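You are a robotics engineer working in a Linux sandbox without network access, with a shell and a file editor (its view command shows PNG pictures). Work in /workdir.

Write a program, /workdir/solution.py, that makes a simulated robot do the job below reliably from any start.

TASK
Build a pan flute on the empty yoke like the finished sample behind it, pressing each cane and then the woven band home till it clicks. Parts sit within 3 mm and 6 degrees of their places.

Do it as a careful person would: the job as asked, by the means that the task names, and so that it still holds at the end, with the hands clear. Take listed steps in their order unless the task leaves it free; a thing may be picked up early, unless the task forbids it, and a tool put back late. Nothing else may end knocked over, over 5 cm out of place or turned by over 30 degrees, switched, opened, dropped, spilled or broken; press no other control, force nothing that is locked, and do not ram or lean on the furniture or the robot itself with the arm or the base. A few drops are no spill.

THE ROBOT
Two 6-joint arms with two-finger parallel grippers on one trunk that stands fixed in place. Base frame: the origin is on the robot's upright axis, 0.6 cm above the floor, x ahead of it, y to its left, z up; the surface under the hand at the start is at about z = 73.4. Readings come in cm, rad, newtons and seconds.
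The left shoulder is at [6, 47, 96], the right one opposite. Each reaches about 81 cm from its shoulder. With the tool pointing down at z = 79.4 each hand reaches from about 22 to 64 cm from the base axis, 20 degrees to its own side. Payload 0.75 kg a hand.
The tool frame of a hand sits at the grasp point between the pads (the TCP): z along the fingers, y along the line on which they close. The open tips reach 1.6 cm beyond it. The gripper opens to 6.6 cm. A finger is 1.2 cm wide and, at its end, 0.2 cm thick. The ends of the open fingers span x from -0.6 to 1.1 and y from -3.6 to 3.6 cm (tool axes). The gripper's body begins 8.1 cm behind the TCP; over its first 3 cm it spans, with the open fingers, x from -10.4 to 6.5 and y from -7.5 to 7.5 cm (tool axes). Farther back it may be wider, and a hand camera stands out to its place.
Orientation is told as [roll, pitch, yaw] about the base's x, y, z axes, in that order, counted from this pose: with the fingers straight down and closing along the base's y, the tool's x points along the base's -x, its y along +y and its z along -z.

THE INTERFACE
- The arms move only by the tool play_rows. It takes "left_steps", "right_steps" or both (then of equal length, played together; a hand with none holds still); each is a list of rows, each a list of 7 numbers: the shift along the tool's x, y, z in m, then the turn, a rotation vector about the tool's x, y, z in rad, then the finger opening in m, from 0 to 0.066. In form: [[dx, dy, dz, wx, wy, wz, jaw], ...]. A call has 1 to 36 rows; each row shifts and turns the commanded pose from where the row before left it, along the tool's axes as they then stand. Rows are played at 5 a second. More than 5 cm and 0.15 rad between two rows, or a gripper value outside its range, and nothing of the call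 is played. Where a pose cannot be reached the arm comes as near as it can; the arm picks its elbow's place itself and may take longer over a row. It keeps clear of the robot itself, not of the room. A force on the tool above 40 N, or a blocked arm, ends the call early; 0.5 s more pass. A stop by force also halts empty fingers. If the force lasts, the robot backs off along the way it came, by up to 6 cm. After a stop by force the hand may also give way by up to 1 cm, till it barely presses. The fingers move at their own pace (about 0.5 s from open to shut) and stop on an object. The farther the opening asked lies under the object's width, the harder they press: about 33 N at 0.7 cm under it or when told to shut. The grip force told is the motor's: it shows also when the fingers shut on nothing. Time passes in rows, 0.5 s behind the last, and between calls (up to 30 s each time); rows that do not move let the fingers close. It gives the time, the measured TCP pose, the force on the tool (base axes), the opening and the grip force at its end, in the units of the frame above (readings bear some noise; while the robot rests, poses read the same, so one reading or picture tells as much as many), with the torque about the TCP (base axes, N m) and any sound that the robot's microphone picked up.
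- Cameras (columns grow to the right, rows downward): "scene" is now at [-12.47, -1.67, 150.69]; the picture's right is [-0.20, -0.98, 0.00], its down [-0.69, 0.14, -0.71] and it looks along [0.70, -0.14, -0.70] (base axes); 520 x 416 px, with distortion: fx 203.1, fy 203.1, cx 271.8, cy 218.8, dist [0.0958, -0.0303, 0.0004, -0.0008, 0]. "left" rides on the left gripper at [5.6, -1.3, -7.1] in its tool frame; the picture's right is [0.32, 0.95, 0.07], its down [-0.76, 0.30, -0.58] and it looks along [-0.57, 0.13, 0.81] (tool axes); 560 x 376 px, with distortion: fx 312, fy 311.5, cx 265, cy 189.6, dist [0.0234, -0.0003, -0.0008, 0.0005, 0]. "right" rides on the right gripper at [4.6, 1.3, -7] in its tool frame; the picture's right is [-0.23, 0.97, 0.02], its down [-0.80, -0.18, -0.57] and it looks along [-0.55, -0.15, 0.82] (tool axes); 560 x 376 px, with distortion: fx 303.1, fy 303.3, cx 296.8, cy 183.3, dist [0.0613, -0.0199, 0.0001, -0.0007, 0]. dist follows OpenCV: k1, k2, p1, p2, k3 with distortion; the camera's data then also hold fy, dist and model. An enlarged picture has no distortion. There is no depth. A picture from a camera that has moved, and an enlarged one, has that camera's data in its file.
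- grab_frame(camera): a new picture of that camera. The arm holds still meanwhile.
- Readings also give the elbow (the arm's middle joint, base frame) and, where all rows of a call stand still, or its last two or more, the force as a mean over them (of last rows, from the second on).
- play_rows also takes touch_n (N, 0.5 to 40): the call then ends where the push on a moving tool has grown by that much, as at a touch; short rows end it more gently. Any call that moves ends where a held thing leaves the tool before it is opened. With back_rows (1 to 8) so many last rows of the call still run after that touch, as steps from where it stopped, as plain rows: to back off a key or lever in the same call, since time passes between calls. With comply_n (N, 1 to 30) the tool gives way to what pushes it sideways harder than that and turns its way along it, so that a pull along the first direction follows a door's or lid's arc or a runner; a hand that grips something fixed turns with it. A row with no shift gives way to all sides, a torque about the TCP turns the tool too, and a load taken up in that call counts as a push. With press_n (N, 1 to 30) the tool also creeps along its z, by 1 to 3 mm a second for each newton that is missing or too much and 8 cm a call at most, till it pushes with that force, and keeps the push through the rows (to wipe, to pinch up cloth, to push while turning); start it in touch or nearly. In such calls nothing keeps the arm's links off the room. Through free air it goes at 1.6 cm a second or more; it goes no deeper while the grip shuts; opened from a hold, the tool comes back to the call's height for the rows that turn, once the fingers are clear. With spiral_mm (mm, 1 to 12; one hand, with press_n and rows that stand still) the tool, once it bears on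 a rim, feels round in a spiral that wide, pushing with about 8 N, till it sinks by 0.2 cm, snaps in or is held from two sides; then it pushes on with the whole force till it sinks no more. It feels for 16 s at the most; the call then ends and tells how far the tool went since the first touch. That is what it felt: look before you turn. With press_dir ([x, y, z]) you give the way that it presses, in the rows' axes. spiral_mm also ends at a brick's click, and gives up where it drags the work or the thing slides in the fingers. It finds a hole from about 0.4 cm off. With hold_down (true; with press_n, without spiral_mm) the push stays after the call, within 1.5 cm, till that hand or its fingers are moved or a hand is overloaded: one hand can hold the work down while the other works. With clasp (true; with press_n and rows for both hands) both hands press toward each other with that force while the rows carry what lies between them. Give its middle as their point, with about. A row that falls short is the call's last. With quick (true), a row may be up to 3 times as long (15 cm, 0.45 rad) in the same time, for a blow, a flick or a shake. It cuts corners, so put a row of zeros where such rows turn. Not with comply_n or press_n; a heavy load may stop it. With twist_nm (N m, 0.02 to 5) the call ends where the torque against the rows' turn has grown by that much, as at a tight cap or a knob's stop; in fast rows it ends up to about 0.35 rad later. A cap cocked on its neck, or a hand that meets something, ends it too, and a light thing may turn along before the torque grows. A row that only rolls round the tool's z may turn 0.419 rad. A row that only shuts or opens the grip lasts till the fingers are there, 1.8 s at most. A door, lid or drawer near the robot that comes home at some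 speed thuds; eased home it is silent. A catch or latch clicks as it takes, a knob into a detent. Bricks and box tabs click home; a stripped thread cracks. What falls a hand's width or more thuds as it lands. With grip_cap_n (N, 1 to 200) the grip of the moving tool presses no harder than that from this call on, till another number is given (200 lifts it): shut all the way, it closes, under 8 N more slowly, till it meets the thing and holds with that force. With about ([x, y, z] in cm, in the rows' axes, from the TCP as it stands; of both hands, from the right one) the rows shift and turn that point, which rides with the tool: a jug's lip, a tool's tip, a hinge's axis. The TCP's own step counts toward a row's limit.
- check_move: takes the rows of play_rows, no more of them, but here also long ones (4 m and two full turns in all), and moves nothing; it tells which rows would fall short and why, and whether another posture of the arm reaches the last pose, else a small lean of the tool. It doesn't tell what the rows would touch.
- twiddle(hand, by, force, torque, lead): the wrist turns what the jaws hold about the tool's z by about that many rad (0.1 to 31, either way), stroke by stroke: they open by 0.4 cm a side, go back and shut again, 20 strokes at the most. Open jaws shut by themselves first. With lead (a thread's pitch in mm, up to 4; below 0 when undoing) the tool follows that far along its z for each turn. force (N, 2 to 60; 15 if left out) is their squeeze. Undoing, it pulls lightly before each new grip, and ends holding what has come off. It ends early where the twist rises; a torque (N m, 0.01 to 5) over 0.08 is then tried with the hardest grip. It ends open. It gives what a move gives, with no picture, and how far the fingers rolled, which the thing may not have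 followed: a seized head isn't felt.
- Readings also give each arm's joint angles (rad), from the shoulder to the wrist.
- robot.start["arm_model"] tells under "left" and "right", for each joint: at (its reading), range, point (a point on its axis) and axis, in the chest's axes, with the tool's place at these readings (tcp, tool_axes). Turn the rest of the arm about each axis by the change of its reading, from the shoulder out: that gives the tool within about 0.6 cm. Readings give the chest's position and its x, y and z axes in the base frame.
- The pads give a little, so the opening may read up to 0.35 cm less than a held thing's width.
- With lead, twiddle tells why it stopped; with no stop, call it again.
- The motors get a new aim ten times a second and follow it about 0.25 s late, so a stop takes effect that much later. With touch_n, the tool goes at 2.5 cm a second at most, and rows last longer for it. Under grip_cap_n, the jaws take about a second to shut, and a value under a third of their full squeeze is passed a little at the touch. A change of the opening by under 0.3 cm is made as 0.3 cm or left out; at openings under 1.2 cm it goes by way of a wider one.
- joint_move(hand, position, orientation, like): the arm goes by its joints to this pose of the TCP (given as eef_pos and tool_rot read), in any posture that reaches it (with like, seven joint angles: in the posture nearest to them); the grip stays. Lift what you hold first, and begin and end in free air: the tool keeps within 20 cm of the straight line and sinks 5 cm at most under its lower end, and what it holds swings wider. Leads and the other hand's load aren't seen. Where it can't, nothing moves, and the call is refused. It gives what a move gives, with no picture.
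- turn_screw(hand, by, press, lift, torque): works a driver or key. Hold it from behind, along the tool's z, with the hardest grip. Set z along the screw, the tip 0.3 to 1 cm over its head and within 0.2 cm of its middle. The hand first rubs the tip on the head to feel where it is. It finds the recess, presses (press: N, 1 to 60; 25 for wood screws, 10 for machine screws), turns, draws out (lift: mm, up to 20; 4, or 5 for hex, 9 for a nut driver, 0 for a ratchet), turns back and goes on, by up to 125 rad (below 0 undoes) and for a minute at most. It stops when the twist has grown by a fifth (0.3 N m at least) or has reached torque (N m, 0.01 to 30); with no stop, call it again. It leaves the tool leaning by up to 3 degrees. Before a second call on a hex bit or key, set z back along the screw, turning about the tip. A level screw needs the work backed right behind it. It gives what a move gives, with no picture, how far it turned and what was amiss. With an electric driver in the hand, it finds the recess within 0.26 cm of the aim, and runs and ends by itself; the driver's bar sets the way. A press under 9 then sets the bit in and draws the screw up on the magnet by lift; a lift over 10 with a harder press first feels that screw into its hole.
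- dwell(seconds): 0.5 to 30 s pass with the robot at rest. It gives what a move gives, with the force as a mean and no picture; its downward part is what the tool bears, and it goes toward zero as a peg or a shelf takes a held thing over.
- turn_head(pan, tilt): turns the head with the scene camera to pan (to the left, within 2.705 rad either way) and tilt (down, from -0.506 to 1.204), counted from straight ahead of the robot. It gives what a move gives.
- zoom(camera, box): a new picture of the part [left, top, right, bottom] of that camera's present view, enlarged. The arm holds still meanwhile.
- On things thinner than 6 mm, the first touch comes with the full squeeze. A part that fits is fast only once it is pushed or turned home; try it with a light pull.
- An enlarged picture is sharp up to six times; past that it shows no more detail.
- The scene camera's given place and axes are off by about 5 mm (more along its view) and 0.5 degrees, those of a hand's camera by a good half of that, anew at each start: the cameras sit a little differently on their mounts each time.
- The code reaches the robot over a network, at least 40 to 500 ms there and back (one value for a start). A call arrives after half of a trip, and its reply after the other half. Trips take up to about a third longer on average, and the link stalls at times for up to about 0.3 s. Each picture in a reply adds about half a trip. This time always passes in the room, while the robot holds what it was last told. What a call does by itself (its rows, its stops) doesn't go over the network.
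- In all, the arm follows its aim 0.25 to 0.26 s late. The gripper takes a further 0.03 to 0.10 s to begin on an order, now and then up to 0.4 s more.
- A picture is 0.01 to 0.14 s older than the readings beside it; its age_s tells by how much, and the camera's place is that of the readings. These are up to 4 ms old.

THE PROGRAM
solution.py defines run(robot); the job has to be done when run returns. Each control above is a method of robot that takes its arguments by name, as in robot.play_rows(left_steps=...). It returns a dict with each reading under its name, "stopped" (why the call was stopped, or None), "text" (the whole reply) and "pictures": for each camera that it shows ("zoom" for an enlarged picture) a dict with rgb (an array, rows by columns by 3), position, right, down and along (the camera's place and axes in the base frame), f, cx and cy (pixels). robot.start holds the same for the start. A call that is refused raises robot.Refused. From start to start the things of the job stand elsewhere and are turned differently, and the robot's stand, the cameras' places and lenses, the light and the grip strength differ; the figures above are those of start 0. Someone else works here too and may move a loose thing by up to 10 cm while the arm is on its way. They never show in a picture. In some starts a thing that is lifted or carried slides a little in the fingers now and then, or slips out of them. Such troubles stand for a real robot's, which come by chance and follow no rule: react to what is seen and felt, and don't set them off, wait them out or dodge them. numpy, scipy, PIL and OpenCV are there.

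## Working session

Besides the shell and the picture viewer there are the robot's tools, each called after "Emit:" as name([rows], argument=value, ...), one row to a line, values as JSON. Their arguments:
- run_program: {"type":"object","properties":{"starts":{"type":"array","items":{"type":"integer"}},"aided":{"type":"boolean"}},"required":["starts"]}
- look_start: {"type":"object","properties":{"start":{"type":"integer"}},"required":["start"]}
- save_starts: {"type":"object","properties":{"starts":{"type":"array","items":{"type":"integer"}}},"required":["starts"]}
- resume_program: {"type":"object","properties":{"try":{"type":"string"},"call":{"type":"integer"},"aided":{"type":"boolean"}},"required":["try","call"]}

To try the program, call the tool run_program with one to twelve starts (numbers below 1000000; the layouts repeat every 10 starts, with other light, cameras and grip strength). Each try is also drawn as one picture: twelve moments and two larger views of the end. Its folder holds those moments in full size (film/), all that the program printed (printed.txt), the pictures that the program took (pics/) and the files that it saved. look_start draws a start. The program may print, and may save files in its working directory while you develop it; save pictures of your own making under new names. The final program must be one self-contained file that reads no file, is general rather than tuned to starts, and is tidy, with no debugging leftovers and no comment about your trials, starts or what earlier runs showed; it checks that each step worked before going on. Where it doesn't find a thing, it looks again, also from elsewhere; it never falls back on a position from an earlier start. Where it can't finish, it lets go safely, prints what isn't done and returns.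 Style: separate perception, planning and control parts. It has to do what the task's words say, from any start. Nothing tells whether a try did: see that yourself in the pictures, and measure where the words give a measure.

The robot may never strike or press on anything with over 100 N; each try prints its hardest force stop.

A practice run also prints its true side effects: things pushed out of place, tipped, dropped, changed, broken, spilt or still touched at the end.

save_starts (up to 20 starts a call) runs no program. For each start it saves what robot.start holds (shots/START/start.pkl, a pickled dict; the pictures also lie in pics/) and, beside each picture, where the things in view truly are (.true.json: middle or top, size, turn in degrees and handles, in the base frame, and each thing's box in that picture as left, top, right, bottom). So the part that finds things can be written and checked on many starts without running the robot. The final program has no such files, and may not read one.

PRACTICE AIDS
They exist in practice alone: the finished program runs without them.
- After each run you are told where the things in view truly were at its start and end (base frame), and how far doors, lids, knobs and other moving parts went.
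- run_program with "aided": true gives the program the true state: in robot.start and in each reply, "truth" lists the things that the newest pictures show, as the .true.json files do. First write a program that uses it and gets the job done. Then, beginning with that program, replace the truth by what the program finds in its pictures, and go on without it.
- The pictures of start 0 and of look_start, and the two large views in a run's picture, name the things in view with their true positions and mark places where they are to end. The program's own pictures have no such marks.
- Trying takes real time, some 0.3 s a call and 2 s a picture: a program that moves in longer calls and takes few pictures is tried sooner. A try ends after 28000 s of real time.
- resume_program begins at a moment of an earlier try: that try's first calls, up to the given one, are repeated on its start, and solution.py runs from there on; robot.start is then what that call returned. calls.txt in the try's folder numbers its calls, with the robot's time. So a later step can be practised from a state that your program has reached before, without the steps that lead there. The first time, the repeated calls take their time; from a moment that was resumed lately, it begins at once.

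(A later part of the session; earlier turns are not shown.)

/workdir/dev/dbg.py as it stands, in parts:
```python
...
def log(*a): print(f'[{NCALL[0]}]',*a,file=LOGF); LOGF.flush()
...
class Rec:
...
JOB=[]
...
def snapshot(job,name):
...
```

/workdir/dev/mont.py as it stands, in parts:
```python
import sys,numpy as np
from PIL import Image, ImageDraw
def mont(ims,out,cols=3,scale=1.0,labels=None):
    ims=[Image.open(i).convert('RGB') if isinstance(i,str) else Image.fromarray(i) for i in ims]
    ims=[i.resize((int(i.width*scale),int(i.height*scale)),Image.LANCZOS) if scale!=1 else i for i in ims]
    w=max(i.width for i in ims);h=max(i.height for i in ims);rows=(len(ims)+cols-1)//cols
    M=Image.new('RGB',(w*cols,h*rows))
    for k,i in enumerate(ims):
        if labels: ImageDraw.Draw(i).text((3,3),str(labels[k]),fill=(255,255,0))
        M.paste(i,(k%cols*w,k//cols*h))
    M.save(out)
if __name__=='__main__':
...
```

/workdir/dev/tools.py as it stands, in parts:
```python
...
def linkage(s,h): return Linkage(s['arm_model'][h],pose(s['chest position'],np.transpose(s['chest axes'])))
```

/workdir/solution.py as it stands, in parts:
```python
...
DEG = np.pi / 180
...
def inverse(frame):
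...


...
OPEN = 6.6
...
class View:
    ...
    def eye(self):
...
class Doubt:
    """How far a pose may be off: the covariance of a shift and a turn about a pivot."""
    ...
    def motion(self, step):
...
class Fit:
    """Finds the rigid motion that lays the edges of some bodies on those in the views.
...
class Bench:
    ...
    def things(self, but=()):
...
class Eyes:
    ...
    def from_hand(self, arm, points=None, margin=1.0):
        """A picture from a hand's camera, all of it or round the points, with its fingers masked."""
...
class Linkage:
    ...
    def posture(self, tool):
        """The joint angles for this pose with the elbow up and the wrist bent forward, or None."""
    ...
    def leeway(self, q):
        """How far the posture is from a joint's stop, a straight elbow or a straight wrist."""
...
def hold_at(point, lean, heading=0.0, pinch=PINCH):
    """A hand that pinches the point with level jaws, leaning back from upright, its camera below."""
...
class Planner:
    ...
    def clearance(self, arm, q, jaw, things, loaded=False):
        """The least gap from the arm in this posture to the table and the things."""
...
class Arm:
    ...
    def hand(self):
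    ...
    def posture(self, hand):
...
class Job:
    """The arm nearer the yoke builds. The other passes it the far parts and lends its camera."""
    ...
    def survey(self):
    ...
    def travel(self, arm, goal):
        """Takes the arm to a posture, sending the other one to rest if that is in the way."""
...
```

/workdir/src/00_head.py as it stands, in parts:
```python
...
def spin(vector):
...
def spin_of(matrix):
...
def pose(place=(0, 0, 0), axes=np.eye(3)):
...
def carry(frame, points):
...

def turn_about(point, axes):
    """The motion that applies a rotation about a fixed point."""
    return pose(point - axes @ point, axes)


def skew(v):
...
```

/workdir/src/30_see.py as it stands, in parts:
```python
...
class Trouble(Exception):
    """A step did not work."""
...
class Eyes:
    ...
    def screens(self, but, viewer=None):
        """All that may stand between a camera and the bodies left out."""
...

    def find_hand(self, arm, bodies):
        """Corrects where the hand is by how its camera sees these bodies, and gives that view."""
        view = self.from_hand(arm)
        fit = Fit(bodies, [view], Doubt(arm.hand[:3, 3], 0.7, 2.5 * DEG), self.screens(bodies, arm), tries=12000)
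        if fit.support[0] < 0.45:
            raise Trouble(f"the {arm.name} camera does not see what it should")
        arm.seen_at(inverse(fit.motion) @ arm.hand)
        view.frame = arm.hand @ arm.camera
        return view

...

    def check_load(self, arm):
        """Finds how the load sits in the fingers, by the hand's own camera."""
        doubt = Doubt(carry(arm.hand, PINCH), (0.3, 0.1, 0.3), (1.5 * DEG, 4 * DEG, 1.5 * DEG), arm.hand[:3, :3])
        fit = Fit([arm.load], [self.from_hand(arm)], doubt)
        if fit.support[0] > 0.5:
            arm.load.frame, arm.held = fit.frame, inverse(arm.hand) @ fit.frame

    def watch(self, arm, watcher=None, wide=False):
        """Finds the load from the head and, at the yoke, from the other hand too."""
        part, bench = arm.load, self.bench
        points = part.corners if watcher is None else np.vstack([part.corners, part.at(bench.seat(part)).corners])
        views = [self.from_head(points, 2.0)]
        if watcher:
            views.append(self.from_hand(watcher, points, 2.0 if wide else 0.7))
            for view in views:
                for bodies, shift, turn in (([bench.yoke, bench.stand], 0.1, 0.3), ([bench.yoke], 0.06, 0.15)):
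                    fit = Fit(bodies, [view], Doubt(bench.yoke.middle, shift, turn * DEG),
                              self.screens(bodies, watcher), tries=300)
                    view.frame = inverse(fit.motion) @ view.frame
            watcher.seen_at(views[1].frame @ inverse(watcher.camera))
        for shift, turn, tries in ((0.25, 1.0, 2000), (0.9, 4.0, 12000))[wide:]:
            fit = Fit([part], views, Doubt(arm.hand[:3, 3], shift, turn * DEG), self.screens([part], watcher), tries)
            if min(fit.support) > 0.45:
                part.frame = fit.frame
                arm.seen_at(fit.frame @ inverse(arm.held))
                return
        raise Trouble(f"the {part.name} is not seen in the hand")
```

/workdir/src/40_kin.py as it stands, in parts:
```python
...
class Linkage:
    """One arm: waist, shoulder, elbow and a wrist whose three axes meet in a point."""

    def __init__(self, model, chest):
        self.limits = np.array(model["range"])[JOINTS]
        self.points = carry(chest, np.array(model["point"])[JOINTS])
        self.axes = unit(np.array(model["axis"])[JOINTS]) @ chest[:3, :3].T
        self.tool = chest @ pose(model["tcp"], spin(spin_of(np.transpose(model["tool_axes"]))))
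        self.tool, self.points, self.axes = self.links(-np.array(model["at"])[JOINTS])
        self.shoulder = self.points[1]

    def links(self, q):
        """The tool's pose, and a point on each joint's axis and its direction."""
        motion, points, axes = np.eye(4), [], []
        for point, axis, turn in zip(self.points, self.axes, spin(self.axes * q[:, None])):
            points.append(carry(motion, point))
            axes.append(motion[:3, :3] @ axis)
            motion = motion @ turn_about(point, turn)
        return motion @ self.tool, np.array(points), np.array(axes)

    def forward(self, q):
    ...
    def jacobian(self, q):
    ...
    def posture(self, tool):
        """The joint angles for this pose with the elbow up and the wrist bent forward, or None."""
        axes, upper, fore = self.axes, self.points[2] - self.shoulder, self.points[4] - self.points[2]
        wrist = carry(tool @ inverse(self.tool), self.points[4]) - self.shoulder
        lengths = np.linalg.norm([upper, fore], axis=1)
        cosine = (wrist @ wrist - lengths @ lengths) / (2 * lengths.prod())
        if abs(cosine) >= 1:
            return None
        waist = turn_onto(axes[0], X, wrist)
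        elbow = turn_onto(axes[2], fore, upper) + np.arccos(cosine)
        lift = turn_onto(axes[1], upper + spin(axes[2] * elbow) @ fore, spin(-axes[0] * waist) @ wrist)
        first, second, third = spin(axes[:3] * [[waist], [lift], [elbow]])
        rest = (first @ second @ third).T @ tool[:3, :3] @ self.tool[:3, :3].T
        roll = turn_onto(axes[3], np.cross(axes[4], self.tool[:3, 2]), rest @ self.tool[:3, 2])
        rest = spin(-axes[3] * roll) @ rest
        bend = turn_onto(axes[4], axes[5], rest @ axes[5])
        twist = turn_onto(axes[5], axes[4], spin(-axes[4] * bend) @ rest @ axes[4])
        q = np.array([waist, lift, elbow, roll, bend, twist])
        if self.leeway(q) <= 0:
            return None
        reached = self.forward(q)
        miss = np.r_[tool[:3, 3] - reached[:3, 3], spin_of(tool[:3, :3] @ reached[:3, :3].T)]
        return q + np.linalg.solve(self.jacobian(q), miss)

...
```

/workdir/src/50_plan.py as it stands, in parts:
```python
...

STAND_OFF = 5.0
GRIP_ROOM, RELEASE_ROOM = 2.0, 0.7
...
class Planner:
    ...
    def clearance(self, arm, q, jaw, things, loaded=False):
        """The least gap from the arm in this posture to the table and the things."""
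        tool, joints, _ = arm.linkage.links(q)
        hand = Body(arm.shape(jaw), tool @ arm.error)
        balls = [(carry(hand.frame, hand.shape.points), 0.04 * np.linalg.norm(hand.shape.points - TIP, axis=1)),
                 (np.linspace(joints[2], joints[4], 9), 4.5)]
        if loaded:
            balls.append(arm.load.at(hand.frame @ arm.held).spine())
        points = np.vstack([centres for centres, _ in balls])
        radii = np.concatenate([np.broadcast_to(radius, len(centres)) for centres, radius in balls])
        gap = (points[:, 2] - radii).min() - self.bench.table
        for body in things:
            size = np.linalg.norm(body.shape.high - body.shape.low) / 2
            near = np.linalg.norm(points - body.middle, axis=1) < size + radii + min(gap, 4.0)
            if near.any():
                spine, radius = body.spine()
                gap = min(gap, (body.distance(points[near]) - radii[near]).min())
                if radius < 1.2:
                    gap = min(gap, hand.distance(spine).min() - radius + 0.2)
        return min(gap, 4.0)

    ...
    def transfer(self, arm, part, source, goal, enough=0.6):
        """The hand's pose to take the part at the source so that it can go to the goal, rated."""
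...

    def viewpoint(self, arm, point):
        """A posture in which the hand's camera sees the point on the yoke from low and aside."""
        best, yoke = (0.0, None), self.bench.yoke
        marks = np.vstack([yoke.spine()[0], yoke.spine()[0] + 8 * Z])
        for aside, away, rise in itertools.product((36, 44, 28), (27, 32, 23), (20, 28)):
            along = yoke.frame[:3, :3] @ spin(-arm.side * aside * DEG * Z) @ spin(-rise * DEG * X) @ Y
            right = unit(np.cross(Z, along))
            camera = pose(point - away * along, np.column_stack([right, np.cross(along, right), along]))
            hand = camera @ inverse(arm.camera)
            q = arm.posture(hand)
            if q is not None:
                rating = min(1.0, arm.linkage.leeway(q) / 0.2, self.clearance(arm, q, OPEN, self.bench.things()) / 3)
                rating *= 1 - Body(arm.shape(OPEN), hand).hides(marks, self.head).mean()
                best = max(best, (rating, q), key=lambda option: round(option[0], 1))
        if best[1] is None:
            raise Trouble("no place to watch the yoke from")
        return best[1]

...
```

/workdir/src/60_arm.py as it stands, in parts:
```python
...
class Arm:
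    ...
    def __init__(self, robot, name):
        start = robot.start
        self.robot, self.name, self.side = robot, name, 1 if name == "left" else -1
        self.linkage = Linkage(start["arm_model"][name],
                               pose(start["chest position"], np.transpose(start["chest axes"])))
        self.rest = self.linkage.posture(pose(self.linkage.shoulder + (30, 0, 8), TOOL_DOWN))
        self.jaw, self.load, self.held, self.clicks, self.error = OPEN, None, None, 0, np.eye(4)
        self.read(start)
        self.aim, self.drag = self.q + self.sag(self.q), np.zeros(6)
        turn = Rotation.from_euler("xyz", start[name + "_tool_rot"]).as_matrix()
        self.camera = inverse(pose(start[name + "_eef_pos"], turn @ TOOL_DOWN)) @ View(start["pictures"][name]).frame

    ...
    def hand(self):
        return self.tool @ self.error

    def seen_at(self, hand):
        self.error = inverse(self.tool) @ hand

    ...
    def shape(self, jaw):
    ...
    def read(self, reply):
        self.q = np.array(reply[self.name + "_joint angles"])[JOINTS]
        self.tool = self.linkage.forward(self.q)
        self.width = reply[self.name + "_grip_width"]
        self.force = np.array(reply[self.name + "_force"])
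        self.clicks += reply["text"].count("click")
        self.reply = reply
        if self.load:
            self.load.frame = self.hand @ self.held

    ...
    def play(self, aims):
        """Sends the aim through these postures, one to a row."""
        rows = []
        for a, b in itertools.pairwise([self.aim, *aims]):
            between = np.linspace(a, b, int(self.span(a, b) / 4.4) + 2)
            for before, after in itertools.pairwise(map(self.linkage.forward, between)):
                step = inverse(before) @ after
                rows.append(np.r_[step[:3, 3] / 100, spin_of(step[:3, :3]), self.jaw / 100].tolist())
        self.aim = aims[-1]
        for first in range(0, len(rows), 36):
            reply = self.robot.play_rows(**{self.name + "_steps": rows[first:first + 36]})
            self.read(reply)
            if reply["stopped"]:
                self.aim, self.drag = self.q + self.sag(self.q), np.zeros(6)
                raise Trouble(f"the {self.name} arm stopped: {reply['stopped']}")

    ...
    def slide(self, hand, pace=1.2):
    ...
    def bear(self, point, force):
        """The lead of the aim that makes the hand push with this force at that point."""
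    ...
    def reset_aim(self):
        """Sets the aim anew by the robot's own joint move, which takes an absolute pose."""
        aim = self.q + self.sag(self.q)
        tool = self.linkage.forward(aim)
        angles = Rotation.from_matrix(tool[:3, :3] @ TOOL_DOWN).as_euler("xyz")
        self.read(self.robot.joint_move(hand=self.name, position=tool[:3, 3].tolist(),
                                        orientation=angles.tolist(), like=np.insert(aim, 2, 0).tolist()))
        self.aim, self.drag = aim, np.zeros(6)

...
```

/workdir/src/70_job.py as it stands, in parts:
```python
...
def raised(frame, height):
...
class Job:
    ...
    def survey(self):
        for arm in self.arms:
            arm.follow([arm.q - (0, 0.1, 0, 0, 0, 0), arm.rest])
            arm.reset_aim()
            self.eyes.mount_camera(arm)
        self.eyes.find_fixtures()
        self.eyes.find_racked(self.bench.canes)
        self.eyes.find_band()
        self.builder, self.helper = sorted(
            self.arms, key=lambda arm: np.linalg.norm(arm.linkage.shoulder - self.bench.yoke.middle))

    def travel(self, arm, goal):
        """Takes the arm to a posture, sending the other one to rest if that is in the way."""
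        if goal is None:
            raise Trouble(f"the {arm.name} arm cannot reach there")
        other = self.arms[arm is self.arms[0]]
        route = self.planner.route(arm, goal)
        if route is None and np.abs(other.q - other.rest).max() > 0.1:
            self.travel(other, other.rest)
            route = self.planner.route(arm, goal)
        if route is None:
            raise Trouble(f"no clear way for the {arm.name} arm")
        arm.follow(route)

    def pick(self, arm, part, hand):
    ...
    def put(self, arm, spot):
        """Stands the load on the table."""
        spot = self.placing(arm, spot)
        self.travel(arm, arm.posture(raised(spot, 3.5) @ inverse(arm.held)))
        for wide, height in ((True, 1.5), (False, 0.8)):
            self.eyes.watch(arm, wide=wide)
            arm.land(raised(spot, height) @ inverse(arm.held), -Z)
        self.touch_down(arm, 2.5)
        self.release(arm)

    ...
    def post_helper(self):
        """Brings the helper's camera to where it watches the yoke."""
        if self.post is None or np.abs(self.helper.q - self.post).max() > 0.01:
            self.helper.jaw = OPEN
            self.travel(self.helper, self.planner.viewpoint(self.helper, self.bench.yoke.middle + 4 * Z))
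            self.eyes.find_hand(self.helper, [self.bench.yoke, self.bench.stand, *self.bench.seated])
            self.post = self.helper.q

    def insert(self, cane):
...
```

```bash
cd /workdir; cat runs/010_start0/dbg.txt | cut -c1-200; ls runs/010_start0 | grep -v jpg
```

```text
[0] > survey t=0
[3]     fit 1 mount_camera  1 sup [1.] [150] step [-0.49  0.05  0.45] [0.03 0.02 0.03]
[6]     fit 2 mount_camera  1 sup [0.96] [150] step [-0.01 -0.17  0.13] [-0.17  0.   -0.12]
[15] SNAP survey
[15]    transfer right red cane 0.68 at [ 0.   0.  10.5] lean 60 az 69 q [ 0.79  0.98  0.99  1.17  0.4  -1.37]
[15] plan time 0.2528588340000004
[15] > post_helper t=10
[15] > travel left  t=10
[17]     fit 3 find_hand  2 sup [0.81] [1159] step [ 0.61  0.08 -0.9 ] [-1.53  1.12  0.78]
[17] > pick right red cane  t=24
[17] > travel right  t=24
[19]     fit 4 find_hand  4 sup [0.82] [342] step [ 1.38  0.02 -0.62] [0.44 0.26 0.63]
[19]     fit 5 sight red cane 1 sup [0.86] [173] step [0.05 0.1  0.05] [-0.64  0.5  -0.  ]
[20]    slide right to [50.97  7.83 86.83] miss mm [ 0.73 -0.25  0.77] deg [ 0.01 -0.52 -0.22] F [-8. -8.  3.] w 3.9
[21]     fit 6 find_hand  4 sup [0.82] [323] step [-0.06 -0.16  0.01] [-0.24  0.05 -0.17]
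[21]     fit 7 sight red cane 1 sup [0.84] [175] step [0.03 0.05 0.09] [-0.66  0.48  0.  ]
[22]    slide right to [51.47  9.12 86.16] miss mm [-0.86  0.61  0.15] deg [-0.19  0.52  0.21] F [-9. -9.  3.] w 3.9
[23]    grip right 0.0 -> 1.73 32.6
[24]    slide right to [51.49  9.14 90.62] miss mm [-1.01 -1.17 -5.98] deg [-0.2   0.29 -0.09] F [ 1.  0. -4.] w 1.73
[25]     fit 8 check_load red cane 1 sup [0.84] [114] step [-0.05 -0.16 -0.17] [ 0.47 -0.04 -0.01]
[25] SNAP picked
[25] > insert red cane t=40
[25] > travel right  t=40
[25] > travel left  t=40
[29]     fit 9 watch  2 sup [0.83] [1240] step [-0.03  0.01  0.  ] [-0.04 -0.1  -0.03]
[29]     fit 10 watch  1 sup [0.82] [620] step [-0.02  0.01  0.03] [ 0.04 -0.01  0.02]
[29]     fit 11 watch  2 sup [0.] [0] step [0. 0. 0.] [0. 0. 0.]
[29]     fit 12 watch  1 sup [0.] [0] step [0. 0. 0.] [0. 0. 0.]
[29]     fit 13 watch red cane 1 sup [0.86 0.  ] [351, 0] step [ 0.24 -0.17 -0.21] [-0.11  0.65 -0.12]
[29] Traceback (most recent call last):
  File "solution.py", line 1299, in run
    seat=job.insert(cane); snapshot(job,'in')
  File "solution.py", line 1248, in g
    r=f(s,*a,**k)
  File "solution.py", line 1194, in insert
    self.eyes.watch(arm, self.helper, wide=True)
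    ~~~~~~~~~~~~~~~^^^^^^^^^^^^^^^^^^^^^^^^^^^^^
  File "solution.py", line 1248, in g
    r=f(s,*a,**k)
  File "solution.py", line 702, in watch
    raise Trouble(f"the {part.name} is not seen in the hand")
<run_path>.Trouble: the red cane is not seen in the hand

calls.txt
dbg.txt
film
film.png
pics
printed.txt
snap_015_survey.pkl
snap_025_picked.pkl
solution.py
```

```bash
cd /workdir; cat runs/010_start25/dbg.txt | cut -c1-200 | head -16; cat runs/010_start0/calls.txt | tail -5; python3 dev/mont.py dev/m.png 3 0.5 runs/010_start0/f000{1,3,4,8}_0.jpg runs/010_start25/f000{3,4}_0.jpg
```

```text
[0] > survey t=0
[3]     fit 1 mount_camera  1 sup [0.98] [150] step [-0.26 -0.3   0.36] [-0.1  -0.13 -0.16]
[6]     fit 2 mount_camera  1 sup [0.95] [150] step [0.26 0.07 0.1 ] [-0.29 -0.12  0.26]
[16] SNAP survey
[16]    transfer left purple cane none
[16] plan time 0.003126622999999995
[16]    transfer left blue cane none
[16] plan time 0.005253824000000407
[16]    transfer left teal cane none
[16] plan time 0.005186463999999447
[16]    transfer left green cane 0.83 at [-0.   0.   7.8] lean 60 az -60 q [-0.3   0.85  1.49  1.3   1.06 -2.2 ]
[16] plan time 0.08726063699999997
[16] > post_helper t=10
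[16] > travel right  t=10
[18]     fit 3 find_hand  2 sup [0.66] [1129] step [0.14 0.15 1.73] [-1.12 -1.72  1.02]
[18] > pick left green cane  t=30
25 40.6 s grab_frame
26 46.6 s play_rows
27 50.4 s play_rows
28 50.6 s zoom
29 51.0 s zoom
```

View /workdir/dev/m.png

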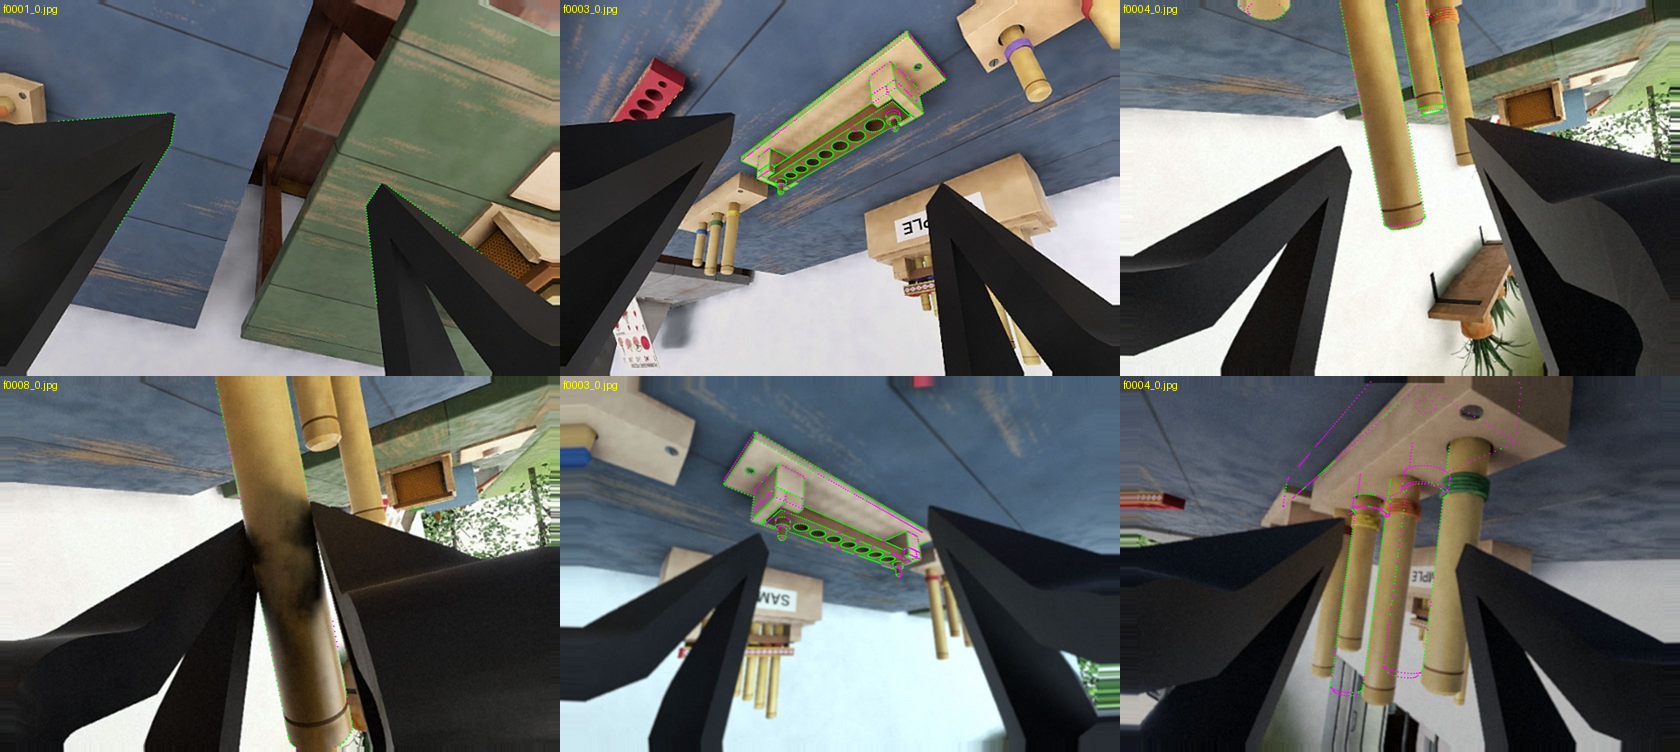

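```bash
cd /workdir
cat src/*.py dev/dbg.py - > solution.py <<'EOF'
def run(robot):
    robot=Rec(robot); job=Job(robot); JOB.append(job); data=[]
    rng=np.random.default_rng(3)
    try:
        job.survey(); b=job.bench
        for arm in job.arms:
            n=0
            while n<14:
                target=[b.yoke,*b.racks][rng.integers(3)].middle+3*Z
                h=hold_at(np.zeros(3),rng.uniform(0,62)*DEG,-arm.side*rng.uniform(-20,100)*DEG)
                cam=h@arm.camera
                h[:3,3]+=target-cam[:3,2]*rng.uniform(18,26)-cam[:3,3]+6*Z
                arm.error=np.eye(4); q=arm.posture(h)
                if q is None or arm.linkage.leeway(q)<0.15 or job.planner.clearance(arm,q,OPEN,b.things())<3.9: continue
                n+=1; job.travel(arm,q)
                view=job.eyes.from_hand(arm)
                fit=Fit(b.things(),[view],Doubt(arm.hand[:3,3],1.0,2.5*DEG),tries=20000)
                data.append((arm.name,arm.q,arm.drag,inverse(fit.motion)@arm.hand,fit.support[0],fit.counts[0],fit.spread))
            job.travel(arm,arm.rest)
    except Exception: log(traceback.format_exc()); print(traceback.format_exc()[-300:])
    st=dict(robot.start); st.pop('pictures'); pickle.dump((st,data),open('data.pkl','wb'))
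EOF
```

```text
(no output)
```

Emit:
run_program(starts=[0,25,8,9], aided=true)

```text
start 0: the program ran to its end; ended at 184 s after 74 calls; force stops 0; side effects: none; picture: runs/011_start0/film.png
truly, at the start (base frame, cm): red-banded cane middle [52.4, 9.4, 82.2], turned -91.0 degrees; orange-banded cane middle [52.5, 19.8, 81.3], turned -91.0 degrees; yellow-banded cane middle [52.0, -36.8, 80.5], turned -91.0 degrees; green-banded cane middle [51.9, -42.0, 80.1], turned -91.0 degrees; teal-banded cane middle [52.5, 14.6, 79.4], turned -91.0 degrees; blue-banded cane middle [51.9, -47.2, 78.8], turned -91.0 degrees; purple-banded cane middle [52.4, 4.2, 78.3], turned -91.0 degrees; woven band middle [34.4, -28.9, 74.2], turned 87.0 degrees; flute yoke middle [51.2, -15.0, 78.1], turned -91.0 degrees
truly, at the end (base frame, cm): red-banded cane middle [52.4, 9.4, 82.2], turned -91.0 degrees; orange-banded cane middle [52.5, 19.8, 81.3], turned -91.0 degrees; yellow-banded cane middle [52.0, -36.8, 80.5], turned -91.0 degrees; green-banded cane middle [51.9, -42.0, 80.1], turned -91.0 degrees; teal-banded cane middle [52.5, 14.6, 79.4], turned -91.0 degrees; blue-banded cane middle [51.9, -47.2, 78.8], turned -91.0 degrees; purple-banded cane middle [52.4, 4.2, 78.3], turned -91.0 degrees; woven band middle [34.4, -28.9, 74.2], turned 87.0 degrees; flute yoke middle [51.2, -15.0, 78.1], turned -91.0 degrees

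start 25: the program ran to its end; ended at 198 s after 74 calls; force stops 0; side effects: none; picture: runs/011_start25/film.png
truly, at the start (base frame, cm): red-banded cane middle [61.5, 30.1, 82.2], turned -90.0 degrees; orange-banded cane middle [61.5, 40.5, 81.3], turned -90.0 degrees; yellow-banded cane middle [61.5, 35.3, 80.5], turned -90.0 degrees; green-banded cane middle [61.5, 45.7, 80.1], turned -90.0 degrees; teal-banded cane middle [61.7, -16.1, 79.5], turned -90.0 degrees; blue-banded cane middle [61.7, -10.9, 78.9], turned -90.0 degrees; purple-banded cane middle [61.7, -21.3, 78.3], turned -90.0 degrees; woven band middle [39.3, -3.1, 74.3], turned -131.0 degrees
truly, at the end (base frame, cm): red-banded cane middle [61.5, 30.1, 82.2], turned -90.0 degrees; orange-banded cane middle [61.5, 40.5, 81.3], turned -90.0 degrees; yellow-banded cane middle [61.5, 35.3, 80.5], turned -90.0 degrees; green-banded cane middle [61.5, 45.7, 80.1], turned -90.0 degrees; teal-banded cane middle [61.7, -16.1, 79.5], turned -90.0 degrees; blue-banded cane middle [61.7, -10.9, 78.9], turned -90.0 degrees; purple-banded cane middle [61.7, -21.3, 78.3], turned -90.0 degrees; woven band middle [39.3, -3.1, 74.3], turned -131.0 degrees

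start 8: the program ran to its end; ended at 177 s after 72 calls; force stops 0; side effects: none; picture: runs/011_start8/film.png
truly, at the start (base frame, cm): red-banded cane middle [57.0, -29.5, 82.3], turned -85.0 degrees; orange-banded cane middle [51.4, 32.1, 81.4], turned -85.0 degrees; yellow-banded cane middle [51.9, 26.9, 80.6], turned -85.0 degrees; green-banded cane middle [56.6, -24.3, 80.2], turned -85.0 degrees; teal-banded cane middle [52.4, 21.7, 79.5], turned -85.0 degrees; blue-banded cane middle [57.5, -34.7, 78.9], turned -85.0 degrees; purple-banded cane middle [52.9, 16.5, 78.4], turned -85.0 degrees; woven band middle [41.5, -13.3, 74.3], turned -110.0 degrees; flute yoke middle [53.6, -2.7, 78.2], turned -85.0 degrees
truly, at the end (base frame, cm): red-banded cane middle [57.0, -29.5, 82.3], turned -85.0 degrees; orange-banded cane middle [51.4, 32.1, 81.4], turned -85.0 degrees; yellow-banded cane middle [51.9, 26.9, 80.6], turned -85.0 degrees; green-banded cane middle [56.6, -24.3, 80.2], turned -85.0 degrees; teal-banded cane middle [52.4, 21.7, 79.5], turned -85.0 degrees; blue-banded cane middle [57.5, -34.7, 78.9], turned -85.0 degrees; purple-banded cane middle [52.9, 16.5, 78.4], turned -85.0 degrees; woven band middle [41.5, -13.3, 74.3], turned -110.0 degrees

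start 9: the program ran to its end; ended at 181 s after 73 calls; force stops 0; side effects: none; picture: runs/011_start9/film.png
truly, at the start (base frame, cm): red-banded cane middle [60.4, -27.7, 82.7], turned -87.0 degrees; orange-banded cane middle [57.4, 23.7, 81.8], turned -87.0 degrees; yellow-banded cane middle [60.7, -32.8, 81.0], turned -87.0 degrees; green-banded cane middle [56.8, 34.0, 80.6], turned -87.0 degrees; teal-banded cane middle [57.1, 28.8, 80.0], turned -87.0 degrees; blue-banded cane middle [57.7, 18.5, 79.4], turned -87.0 degrees; purple-banded cane middle [60.1, -22.5, 78.8], turned -87.0 degrees; woven band middle [49.6, -25.1, 74.8], turned -88.0 degrees
truly, at the end (base frame, cm): red-banded cane middle [60.4, -27.7, 82.7], turned -87.0 degrees; orange-banded cane middle [57.4, 23.7, 81.8], turned -87.0 degrees; yellow-banded cane middle [60.7, -32.8, 81.0], turned -87.0 degrees; green-banded cane middle [56.8, 34.0, 80.6], turned -87.0 degrees; teal-banded cane middle [57.1, 28.8, 80.0], turned -87.0 degrees; blue-banded cane middle [57.7, 18.5, 79.4], turned -87.0 degrees; purple-banded cane middle [60.1, -22.5, 78.8], turned -87.0 degrees; woven band middle [49.6, -25.1, 74.8], turned -88.0 degrees
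```

```bash
cd /workdir; cat > /tmp/k.py <<'EOF'
exec(open('/workdir/dev/tools.py').read())
np.set_printoptions(precision=2)
def basis(L,q,drag,mode):
    T,P,A=L.links(q); J=L.jacobian(q)
    B=[J*0.025, np.eye(6)[:,:3]*0.6]
    com=0.5*(P[4]+T[:3,3])
    tq=np.array([A[j]@np.cross(com-P[j],-Z) for j in range(6)])/np.array([1,55,35,10,10,1])
    tq[5]=A[5]@np.cross(-T[:3,0],-Z)
    if 'f' in mode: B.append(J*tq*0.02)
    if 'd' in mode: B.append(J*drag*0.004)
    if 's' in mode: B.append(J*np.tanh(5*tq)*0.008)
    if 'g' in mode: B+= [J*np.sin(q)*0.01,J*np.cos(q)*0.01]
    if 't' in mode: B.append(np.kron(np.eye(2),T[:3,:3])*[.15,.15,.15,.01,.01,.01])
    if 'b' in mode: B.append(np.vstack([-skew(T[:3,3]-P[0]),np.eye(3)])[:,:2]*0.008)
    return np.hstack(B)
sets=[]
for s in (0,25,8,9):
    st,data=pickle.load(open(f'/workdir/runs/011_start{s}/data.pkl','rb'))
    for h in ('left','right'):
        L=linkage(st,h); D=[d for d in data if d[0]==h]
        print(s,h,np.array([d[4] for d in D])); D=[d for d in D if d[4]>0.55]
        E=np.array([np.r_[(d[3]-L.forward(d[1]))[:3,3],spin_of(d[3][:3,:3]@L.forward(d[1])[:3,:3].T)] for d in D])
        print('   mean',E.mean(0)/[1,1,1,DEG,DEG,DEG],'sd',E.std(0)/[1,1,1,DEG,DEG,DEG],'max',np.linalg.norm(E[:,:3],axis=1).max().round(2))
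        sets.append((L,D,E))
W=1/np.array([.2,.2,.2,.008,.008,.008])
for mode in ('','f','fd','fs','fg','ft','fb','fdt','fdtb','fdstb','fdsgtb'):
    out=[]
    for ntrain in (1,2,4,10):
        R=[]
        for L,D,E in sets:
            B=[basis(L,d[1],d[2],mode) for d in D]
            for i in range(len(D)):
                tr=[(i+1+k)%len(D) for k in range(min(ntrain,len(D)-1))]
                A=np.vstack([B[k]*W[:,None] for k in tr]); y=np.concatenate([E[k]*W for k in tr])
                x=np.linalg.solve(A.T@A+np.eye(A.shape[1]),A.T@y); R.append(E[i]-B[i]@x)
        R=np.array(R); out.append('%d: %.2f cm %.2f deg'%(ntrain,np.sqrt((R[:,:3]**2).sum(1).mean()),np.sqrt((R[:,3:]**2).sum(1).mean())/DEG))
    print(mode.ljust(7),out)
EOF
python3 /tmp/k.py
```

```text
0 left [0.85 0.82 0.8  0.85 0.83 0.79 0.84 0.85 0.8  0.81 0.85 0.83 0.81 0.8 ]
   mean [-0.77 -0.11  0.96  1.7  -0.63 -0.97] sd [0.18 0.15 0.16 0.34 0.73 0.42] max 1.53
0 right [0.81 0.79 0.77 0.76 0.8  0.84 0.81 0.77 0.78 0.85 0.8  0.81 0.67 0.77]
   mean [-1.27  0.18  0.87 -0.25  0.18 -0.3 ] sd [0.26 0.37 0.19 0.82 0.96 0.64] max 2.21
25 left [0.67 0.72 0.72 0.76 0.73 0.71 0.72 0.72 0.75 0.75 0.54 0.72 0.73 0.75]
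   mean [-0.41 -0.72 -1.66  5.84 -1.36 -5.11] sd [0.35 0.83 0.41 0.51 2.   1.31] max 2.84
25 right [0.49 0.72 0.57 0.58 0.66 0.68 0.7  0.72 0.72 0.61 0.74 0.65 0.71 0.7 ]
   mean [-0.13 -0.15 -1.52  1.23  0.97 -1.49] sd [0.12 0.2  0.17 0.2  0.5  0.34] max 1.97
8 left [0.78 0.81 0.82 0.84 0.87 0.84 0.79 0.8  0.8  0.75 0.78 0.82 0.83 0.78]
   mean [-0.28  0.03 -0.85 -0.39  0.27 -0.14] sd [0.14 0.16 0.18 0.58 0.54 0.42] max 1.26
8 right [0.75 0.72 0.72 0.72 0.81 0.73 0.77 0.63 0.73 0.77 0.73 0.67 0.7  0.73]
   mean [-0.15  0.05 -0.78  0.47  0.17 -0.37] sd [0.08 0.1  0.1  0.26 0.32 0.2 ] max 1.08
9 left [0.75 0.79 0.8  0.75 0.77 0.77 0.8  0.77 0.74 0.77 0.61 0.76 0.72 0.77]
   mean [-0.16  1.51 -0.12  1.08  1.35 -0.23] sd [0.62 0.6  0.41 2.05 1.87 2.27] max 2.32
9 right [0.77 0.82 0.84 0.76 0.76 0.77 0.78 0.71 0.81 0.78 0.83 0.82 0.74 0.79]
   mean [-0.67  0.43 -0.25  0.01  0.34 -0.15] sd [0.08 0.17 0.16 0.53 0.34 0.19] max 0.99
        ['1: 0.51 cm 1.27 deg', '2: 0.32 cm 0.74 deg', '4: 0.20 cm 0.45 deg', '10: 0.17 cm 0.39 deg']
f       ['1: 0.54 cm 1.31 deg', '2: 0.34 cm 0.76 deg', '4: 0.20 cm 0.46 deg', '10: 0.16 cm 0.37 deg']
fd      ['1: 0.54 cm 1.32 deg', '2: 0.36 cm 0.81 deg', '4: 0.22 cm 0.48 deg', '10: 0.17 cm 0.37 deg']
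fs      ['1: 0.55 cm 1.35 deg', '2: 0.35 cm 0.79 deg', '4: 0.20 cm 0.47 deg', '10: 0.16 cm 0.37 deg']
fg      ['1: 0.54 cm 1.38 deg', '2: 0.35 cm 0.84 deg', '4: 0.21 cm 0.52 deg', '10: 0.16 cm 0.38 deg']
ft      ['1: 0.55 cm 1.43 deg', '2: 0.35 cm 0.81 deg', '4: 0.19 cm 0.45 deg', '10: 0.15 cm 0.33 deg']
fb      ['1: 0.56 cm 1.31 deg', '2: 0.35 cm 0.76 deg', '4: 0.19 cm 0.42 deg', '10: 0.14 cm 0.31 deg']
fdt     ['1: 0.55 cm 1.44 deg', '2: 0.37 cm 0.86 deg', '4: 0.21 cm 0.46 deg', '10: 0.16 cm 0.32 deg']
fdtb    ['1: 0.57 cm 1.45 deg', '2: 0.38 cm 0.86 deg', '4: 0.21 cm 0.45 deg', '10: 0.14 cm 0.30 deg']
fdstb   ['1: 0.58 cm 1.49 deg', '2: 0.39 cm 0.89 deg', '4: 0.21 cm 0.47 deg', '10: 0.14 cm 0.31 deg']
fdsgtb  ['1: 0.58 cm 1.54 deg', '2: 0.38 cm 0.96 deg', '4: 0.21 cm 0.53 deg', '10: 0.14 cm 0.32 deg']
```

```bash
cd /workdir; cat >> /tmp/k.py <<'EOF'
for L,D,E in sets:
    B=[basis(L,d[1],d[2],'fdtb') for d in D]
    A=np.vstack([b*W[:,None] for b in B]); y=np.concatenate([e*W for e in E])
    x=np.linalg.solve(A.T@A+0.2*np.eye(A.shape[1]),A.T@y)
    print('off',(x[:6]*25).round(0),'base',x[6:9]*.6,'flex',(x[9:15]*20).round(0),'drag',(x[15:21]*4).round(1),'tool',x[21:24]*.15,x[24:27]*.01/DEG,'tilt',x[27:]*.008/DEG)
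EOF
python3 /tmp/k.py | tail -8; grep -h mount runs/011_*/dbg.txt
```

```text
off [  8.  -9.   3. -25.  17.  -3.] base [-0.57 -0.12  0.88] flex [  0.  10.  -6. -13.  -1.   1.] drag [-0.3  0.5  1.3  1.4  1.6  1.2] tool [-0.01 -0.06 -0.15] [-0.15  0.18  0.03] tilt [0.22 0.14]
off [  8.  12.  -4. -18. -17.  23.] base [-1.18 -0.09  1.07] flex [ 0. -2. -0.  1. -0. -2.] drag [0.5 0.6 0.5 0.9 0.5 0.8] tool [-0.02  0.11 -0.11] [0.08 0.12 0.21] tilt [ 0.07 -0.17]
off [ 21.   7.   5. -96.  16. -38.] base [-0.26 -0.64 -1.25] flex [  0.  -1. -14.  -3.   1.   1.] drag [ 0.1  0.1 -0.   0.6  0.4  0.1] tool [-0.02  0.   -0.17] [-0.25  0.13  0.35] tilt [0.55 0.49]
off [-10.  10.  -5.  26.  -2.   5.] base [-0.63 -0.04 -1.22] flex [  0.   1.  -8. -11.   2.  -1.] drag [-0.4  0.9  0.5  0.5 -1.1  2.4] tool [-0.11  0.01 -0.04] [-0.19  0.07  0.04] tilt [-0.11  0.34]
off [ -9.   8.  -8.  17.  -8. -19.] base [-0.68  0.15 -0.7 ] flex [ 0.  4. -9. -4. -2.  1.] drag [ 0.8 -0.5  1.2  2.4  0.7  1.6] tool [ 0.   -0.04 -0.07] [-0.01 -0.03  0.17] tilt [-0.1   0.19]
off [-3.  6. -5.  9.  3. -3.] base [-0.34 -0.09 -0.67] flex [ 0.  5. -9. -3.  0.  2.] drag [-1.1 -0.4  1.2 -0.5  0.1 -0.6] tool [-0.02  0.12 -0.03] [ 0.22 -0.01 -0.02] tilt [0.19 0.2 ]
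off [-19.  -3. -10.  41.  54. -56.] base [-0.38  0.58 -0.21] flex [0. 1. 3. 2. 0. 1.] drag [-0.3  0.2  0.4 -0.1  0.9  0.3] tool [-0.07 -0.05  0.01] [0.11 0.09 0.52] tilt [-0.17  0.45]
off [ 3. -5.  5.  8.  9.  1.] base [-0.33  0.3  -0.15] flex [ 0.  9. -1. -5.  1. -0.] drag [0.1 0.2 0.9 0.9 1.  0.7] tool [ 0.    0.07 -0.08] [ 0.07 -0.15  0.01] tilt [-0.13 -0.2 ]
[3]     fit 1 mount_camera  1 sup [1.] [150] step [-0.49  0.05  0.45] [0.03 0.01 0.03]
[6]     fit 2 mount_camera  1 sup [0.97] [150] step [-0.   -0.17  0.13] [-0.18  0.02 -0.12]
[3]     fit 1 mount_camera  1 sup [0.98] [150] step [-0.25 -0.31  0.36] [-0.09 -0.11 -0.16]
[6]     fit 2 mount_camera  1 sup [0.95] [150] step [0.26 0.07 0.1 ] [-0.29 -0.12  0.26]
[3]     fit 1 mount_camera  1 sup [0.92] [150] step [ 0.47 -0.   -0.42] [-0.14 -0.01  0.04]
[6]     fit 2 mount_camera  1 sup [0.89] [150] step [-0.11 -0.08  0.06] [-0.16  0.06  0.09]
[3]     fit 1 mount_camera  1 sup [0.95] [150] step [-0.1  -0.17  0.13] [ 0.2   0.02 -0.48]
[6]     fit 2 mount_camera  1 sup [0.94] [150] step [0.24 0.14 0.04] [-0.12 -0.12  0.21]
```

```bash
cd /workdir
python3 - <<'EOF'
p='/workdir/src/40_kin.py'; s=open(p).read()
s=s.replace('''    """One arm: waist, shoulder, elbow and a wrist whose three axes meet in a point."""

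    def __init__(self, model, chest):
''','''    """One arm: waist, shoulder, elbow and a wrist whose three axes meet in a point.

    flaws: the errors of the six joints' zeros, then the shift and the turn of the arm's foot.
    """

    def __init__(self, model, chest):
        self.flaws, self.foot = np.zeros(12), np.eye(4)
        self.flaw_spread = np.diag(np.repeat((0.012, 0.04, 0.8, 0.006), 3) ** 2)
''')
s=s.replace('''        motion, points, axes = np.eye(4), [], []
        for point, axis, turn in zip(self.points, self.axes, spin(self.axes * q[:, None])):''','''        motion, points, axes = self.foot, [], []
        for point, axis, turn in zip(self.points, self.axes, spin(self.axes * (q + self.flaws[:6])[:, None])):''')
s=s.replace('''        wrist = carry(tool @ inverse(self.tool), self.points[4]) - self.shoulder''','''        motion = inverse(self.foot) @ tool @ inverse(self.tool)
        wrist = carry(motion, self.points[4]) - self.shoulder''')
s=s.replace("rest = (first @ second @ third).T @ tool[:3, :3] @ self.tool[:3, :3].T","rest = (first @ second @ third).T @ motion[:3, :3]")
s=s.replace("q = np.array([waist, lift, elbow, roll, bend, twist])","q = np.array([waist, lift, elbow, roll, bend, twist]) - self.flaws[:6]")
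s=s.rstrip('\n')+'''

    def _flaw_rates(self, q):
        lever = np.eye(6)
        lever[:3, 3:] = skew(self.shoulder - self.forward(q)[:3, 3])
        return np.hstack([self.jacobian(q), lever])

    def doubt(self, q):
        """How far the tool may be from where this model puts it."""
        doubt, rates = Doubt(self.forward(q)[:3, 3], 0.18, 0.4 * DEG), self._flaw_rates(q)
        doubt.spread += rates @ self.flaw_spread @ rates.T
        return doubt

    def learn(self, q, tool):
        """A Kalman update of the flaws by where the tool was seen in this posture."""
        rates = self._flaw_rates(q)
        gain = self.flaw_spread @ rates.T @ np.linalg.inv(self.doubt(q).spread)
        self.flaws += gain @ offset(self.forward(q), tool)
        self.flaw_spread -= gain @ rates @ self.flaw_spread
        self.foot = pose(self.flaws[6:9]) @ turn_about(self.shoulder, spin(self.flaws[9:]))


'''
s=s.replace('''        reached = self.forward(q)
        miss = np.r_[tool[:3, 3] - reached[:3, 3], spin_of(tool[:3, :3] @ reached[:3, :3].T)]
        return q + np.linalg.solve(self.jacobian(q), miss)''','''        return q + np.linalg.solve(self.jacobian(q), offset(self.forward(q), tool))''')
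open(p,'w').write(s)

p='/workdir/src/00_head.py'; s=open(p).read()
s=s.replace('''def turn_about(point, axes):''','''def offset(a, b):
    """The shift and the turn that lead from pose a to pose b, in base axes."""
    return np.r_[b[:3, 3] - a[:3, 3], spin_of(b[:3, :3] @ a[:3, :3].T)]


def turn_about(point, axes):''')
open(p,'w').write(s)

p='/workdir/src/60_arm.py'; s=open(p).read()
s=s.replace('''        self.linkage = Linkage(start["arm_model"][name],
                               pose(start["chest position"], np.transpose(start["chest axes"])))
''','''        chest = pose(start["chest position"], np.transpose(start["chest axes"]))
        self.nominal, self.linkage = (Linkage(start["arm_model"][name], chest) for _ in range(2))
''')
s=s.replace("map(self.linkage.forward, between)","map(self.nominal.forward, between)").replace("tool = self.linkage.forward(aim)","tool = self.nominal.forward(aim)")
open(p,'w').write(s)

p='/workdir/src/30_see.py'; s=open(p).read()
a=s.index("    def find_hand("); b=s.index("    def check_load(")
s=s[:a]+'''    def find_hand(self, arm, tries=3000):
        """Corrects where the hand is by how its camera sees the bench. Gives the view, and if that worked."""
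        view, things = self.from_hand(arm), self.bench.things()
        fit = Fit(things, [view], arm.linkage.doubt(arm.q), self.screens(things, arm), tries)
        found = fit.support[0] > 0.52 and fit.counts[0] > 100
        if found:
            arm.seen_at(inverse(fit.motion) @ arm.hand)
            view.frame = arm.hand @ arm.camera
        return view, found

    def sight(self, arm, part):
        """Finds a part from the hand that is about to take it."""
        view, found = self.find_hand(arm)
        fit = Fit([part], [view], Doubt(part.middle, 0.15 if found else 0.4, DEG), self.screens([part], arm))
        if fit.support[0] < 0.5:
            raise Trouble(f"the {part.name} is not where it was")
        part.frame = fit.frame

'''+s[b:]
s=s.replace("((0.25, 1.0, 2000), (0.9, 4.0, 12000))[wide:]","((0.3, 1.0, 2000), (0.8, 5.0, 12000))")
s=s.replace("def watch(self, arm, watcher=None, wide=False):","def watch(self, arm, watcher=None):").replace("2.0 if wide else 0.7","0.8")
open(p,'w').write(s)

p='/workdir/src/50_plan.py'; s=open(p).read()
s=s.replace('''    def viewpoint(self, arm, point):''','''    def outlooks(self, arm):
        """Unlike postures, well above the bench, in which the hand's camera sees the fixtures."""
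        stand = self.bench.stand
        for lean, heading, aside in ((10, 10, 20), (20, 60, 10), (50, 75, 10), (45, 5, 15),
                                     (30, 30, 25), (55, 40, 5), (5, 40, 27), (40, 90, 20)):
            target = carry(stand.frame, (-arm.side * aside, 0, 9))
            camera = hold_at(target, lean * DEG, -arm.side * heading * DEG) @ arm.camera
            for away in range(22, 45, 4):
                q = arm.posture(pose(target - away * camera[:3, 2], camera[:3, :3]) @ inverse(arm.camera))
                if q is not None and arm.linkage.leeway(q) > 0.15 \\
                        and self.clearance(arm, q, OPEN, self.bench.things()) >= AMPLE:
                    yield q
                    break

    def viewpoint(self, arm, point):''')
s=s.replace("min(gap, 4.0)","min(gap, AMPLE)").replace("STAND_OFF = 5.0","STAND_OFF, AMPLE = 5.0, 4.0")
open(p,'w').write(s)

p='/workdir/src/70_job.py'; s=open(p).read()
s=s.replace('''        self.builder, self.helper = sorted(''','''        for arm in self.arms:
            self.calibrate(arm)
        self.builder, self.helper = sorted(''')
s=s.replace('''    def travel(self, arm, goal):''','''    def calibrate(self, arm):
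        """Learns the errors of the arm's readings from four views of the fixtures."""
        views = 0
        for q in self.planner.outlooks(arm):
            self.travel(arm, q)
            if self.eyes.find_hand(arm, tries=25000 // (1 + views))[1]:
                arm.linkage.learn(arm.q, arm.hand)
                arm.error, views = np.eye(4), views + 1
            if views == 4:
                break
        if views < 2:
            raise Trouble(f"the {arm.name} camera does not make out the fixtures")
        self.travel(arm, arm.rest)

    def travel(self, arm, goal):''')
s=s.replace('''        for wide, height in ((True, 1.5), (False, 0.8)):
            self.eyes.watch(arm, wide=wide)
''','''        for height in (0.8,):
            self.eyes.watch(arm)
''')
s=s.replace('''        self.eyes.watch(arm, self.helper, wide=True)
''','''        self.post_helper()
        self.eyes.watch(arm, self.helper)
''')
s=s.replace("self.eyes.find_hand(self.helper, [self.bench.yoke, self.bench.stand, *self.bench.seated])","self.eyes.find_hand(self.helper)")
open(p,'w').write(s)
p='/workdir/src/60_arm.py'; s=open(p).read()
s=s.replace('''        return self.tool @ self.error

    def seen_at(self, hand):
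        self.error = inverse(self.tool) @ hand''','''        return self.linkage.forward(self.q) @ self.error

    def seen_at(self, hand):
        self.error = inverse(self.linkage.forward(self.q)) @ hand''').replace("        self.tool = self.linkage.forward(self.q)\n","")
open(p,'w').write(s)
EOF
cat src/*.py dev/dbg.py - > solution.py <<'EOF'
def run(robot):
    robot=Rec(robot); job=Job(robot); JOB.append(job)
    try:
        job.survey(); b=job.bench; arm=job.builder
        for a in job.arms: log(a.linkage.flaws*np.repeat([1e3,1e3,1,1e3],3))
        snapshot(job,'survey')
        for cane in b.canes[::-arm.side]:
            rating,hand=job.planner.transfer(arm,cane,cane.frame,b.seat(cane))
            if rating>0.5: break
        job.pick(arm,cane,hand); snapshot(job,'picked')
        seat=job.insert(cane); snapshot(job,'in')
        for i in range(8):
            arm.slide(raised(arm.hand,-0.4),0.2)
        job.eyes.watch(arm,job.helper); snapshot(job,'down')
        for i in range(7):
            h=arm.hand; arm.play(list(np.linspace(arm.aim,arm.aim+arm.bear(cane.frame[:3,3],-4*Z),4)[1:])); log('press',10*(arm.hand-h)[:3,3],arm.force,arm.clicks)
            if arm.clicks: break
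        job.eyes.watch(arm,job.helper)
    except Exception: log(traceback.format_exc()); print(traceback.format_exc()[-200:])
EOF
```

```text
(no output)
```

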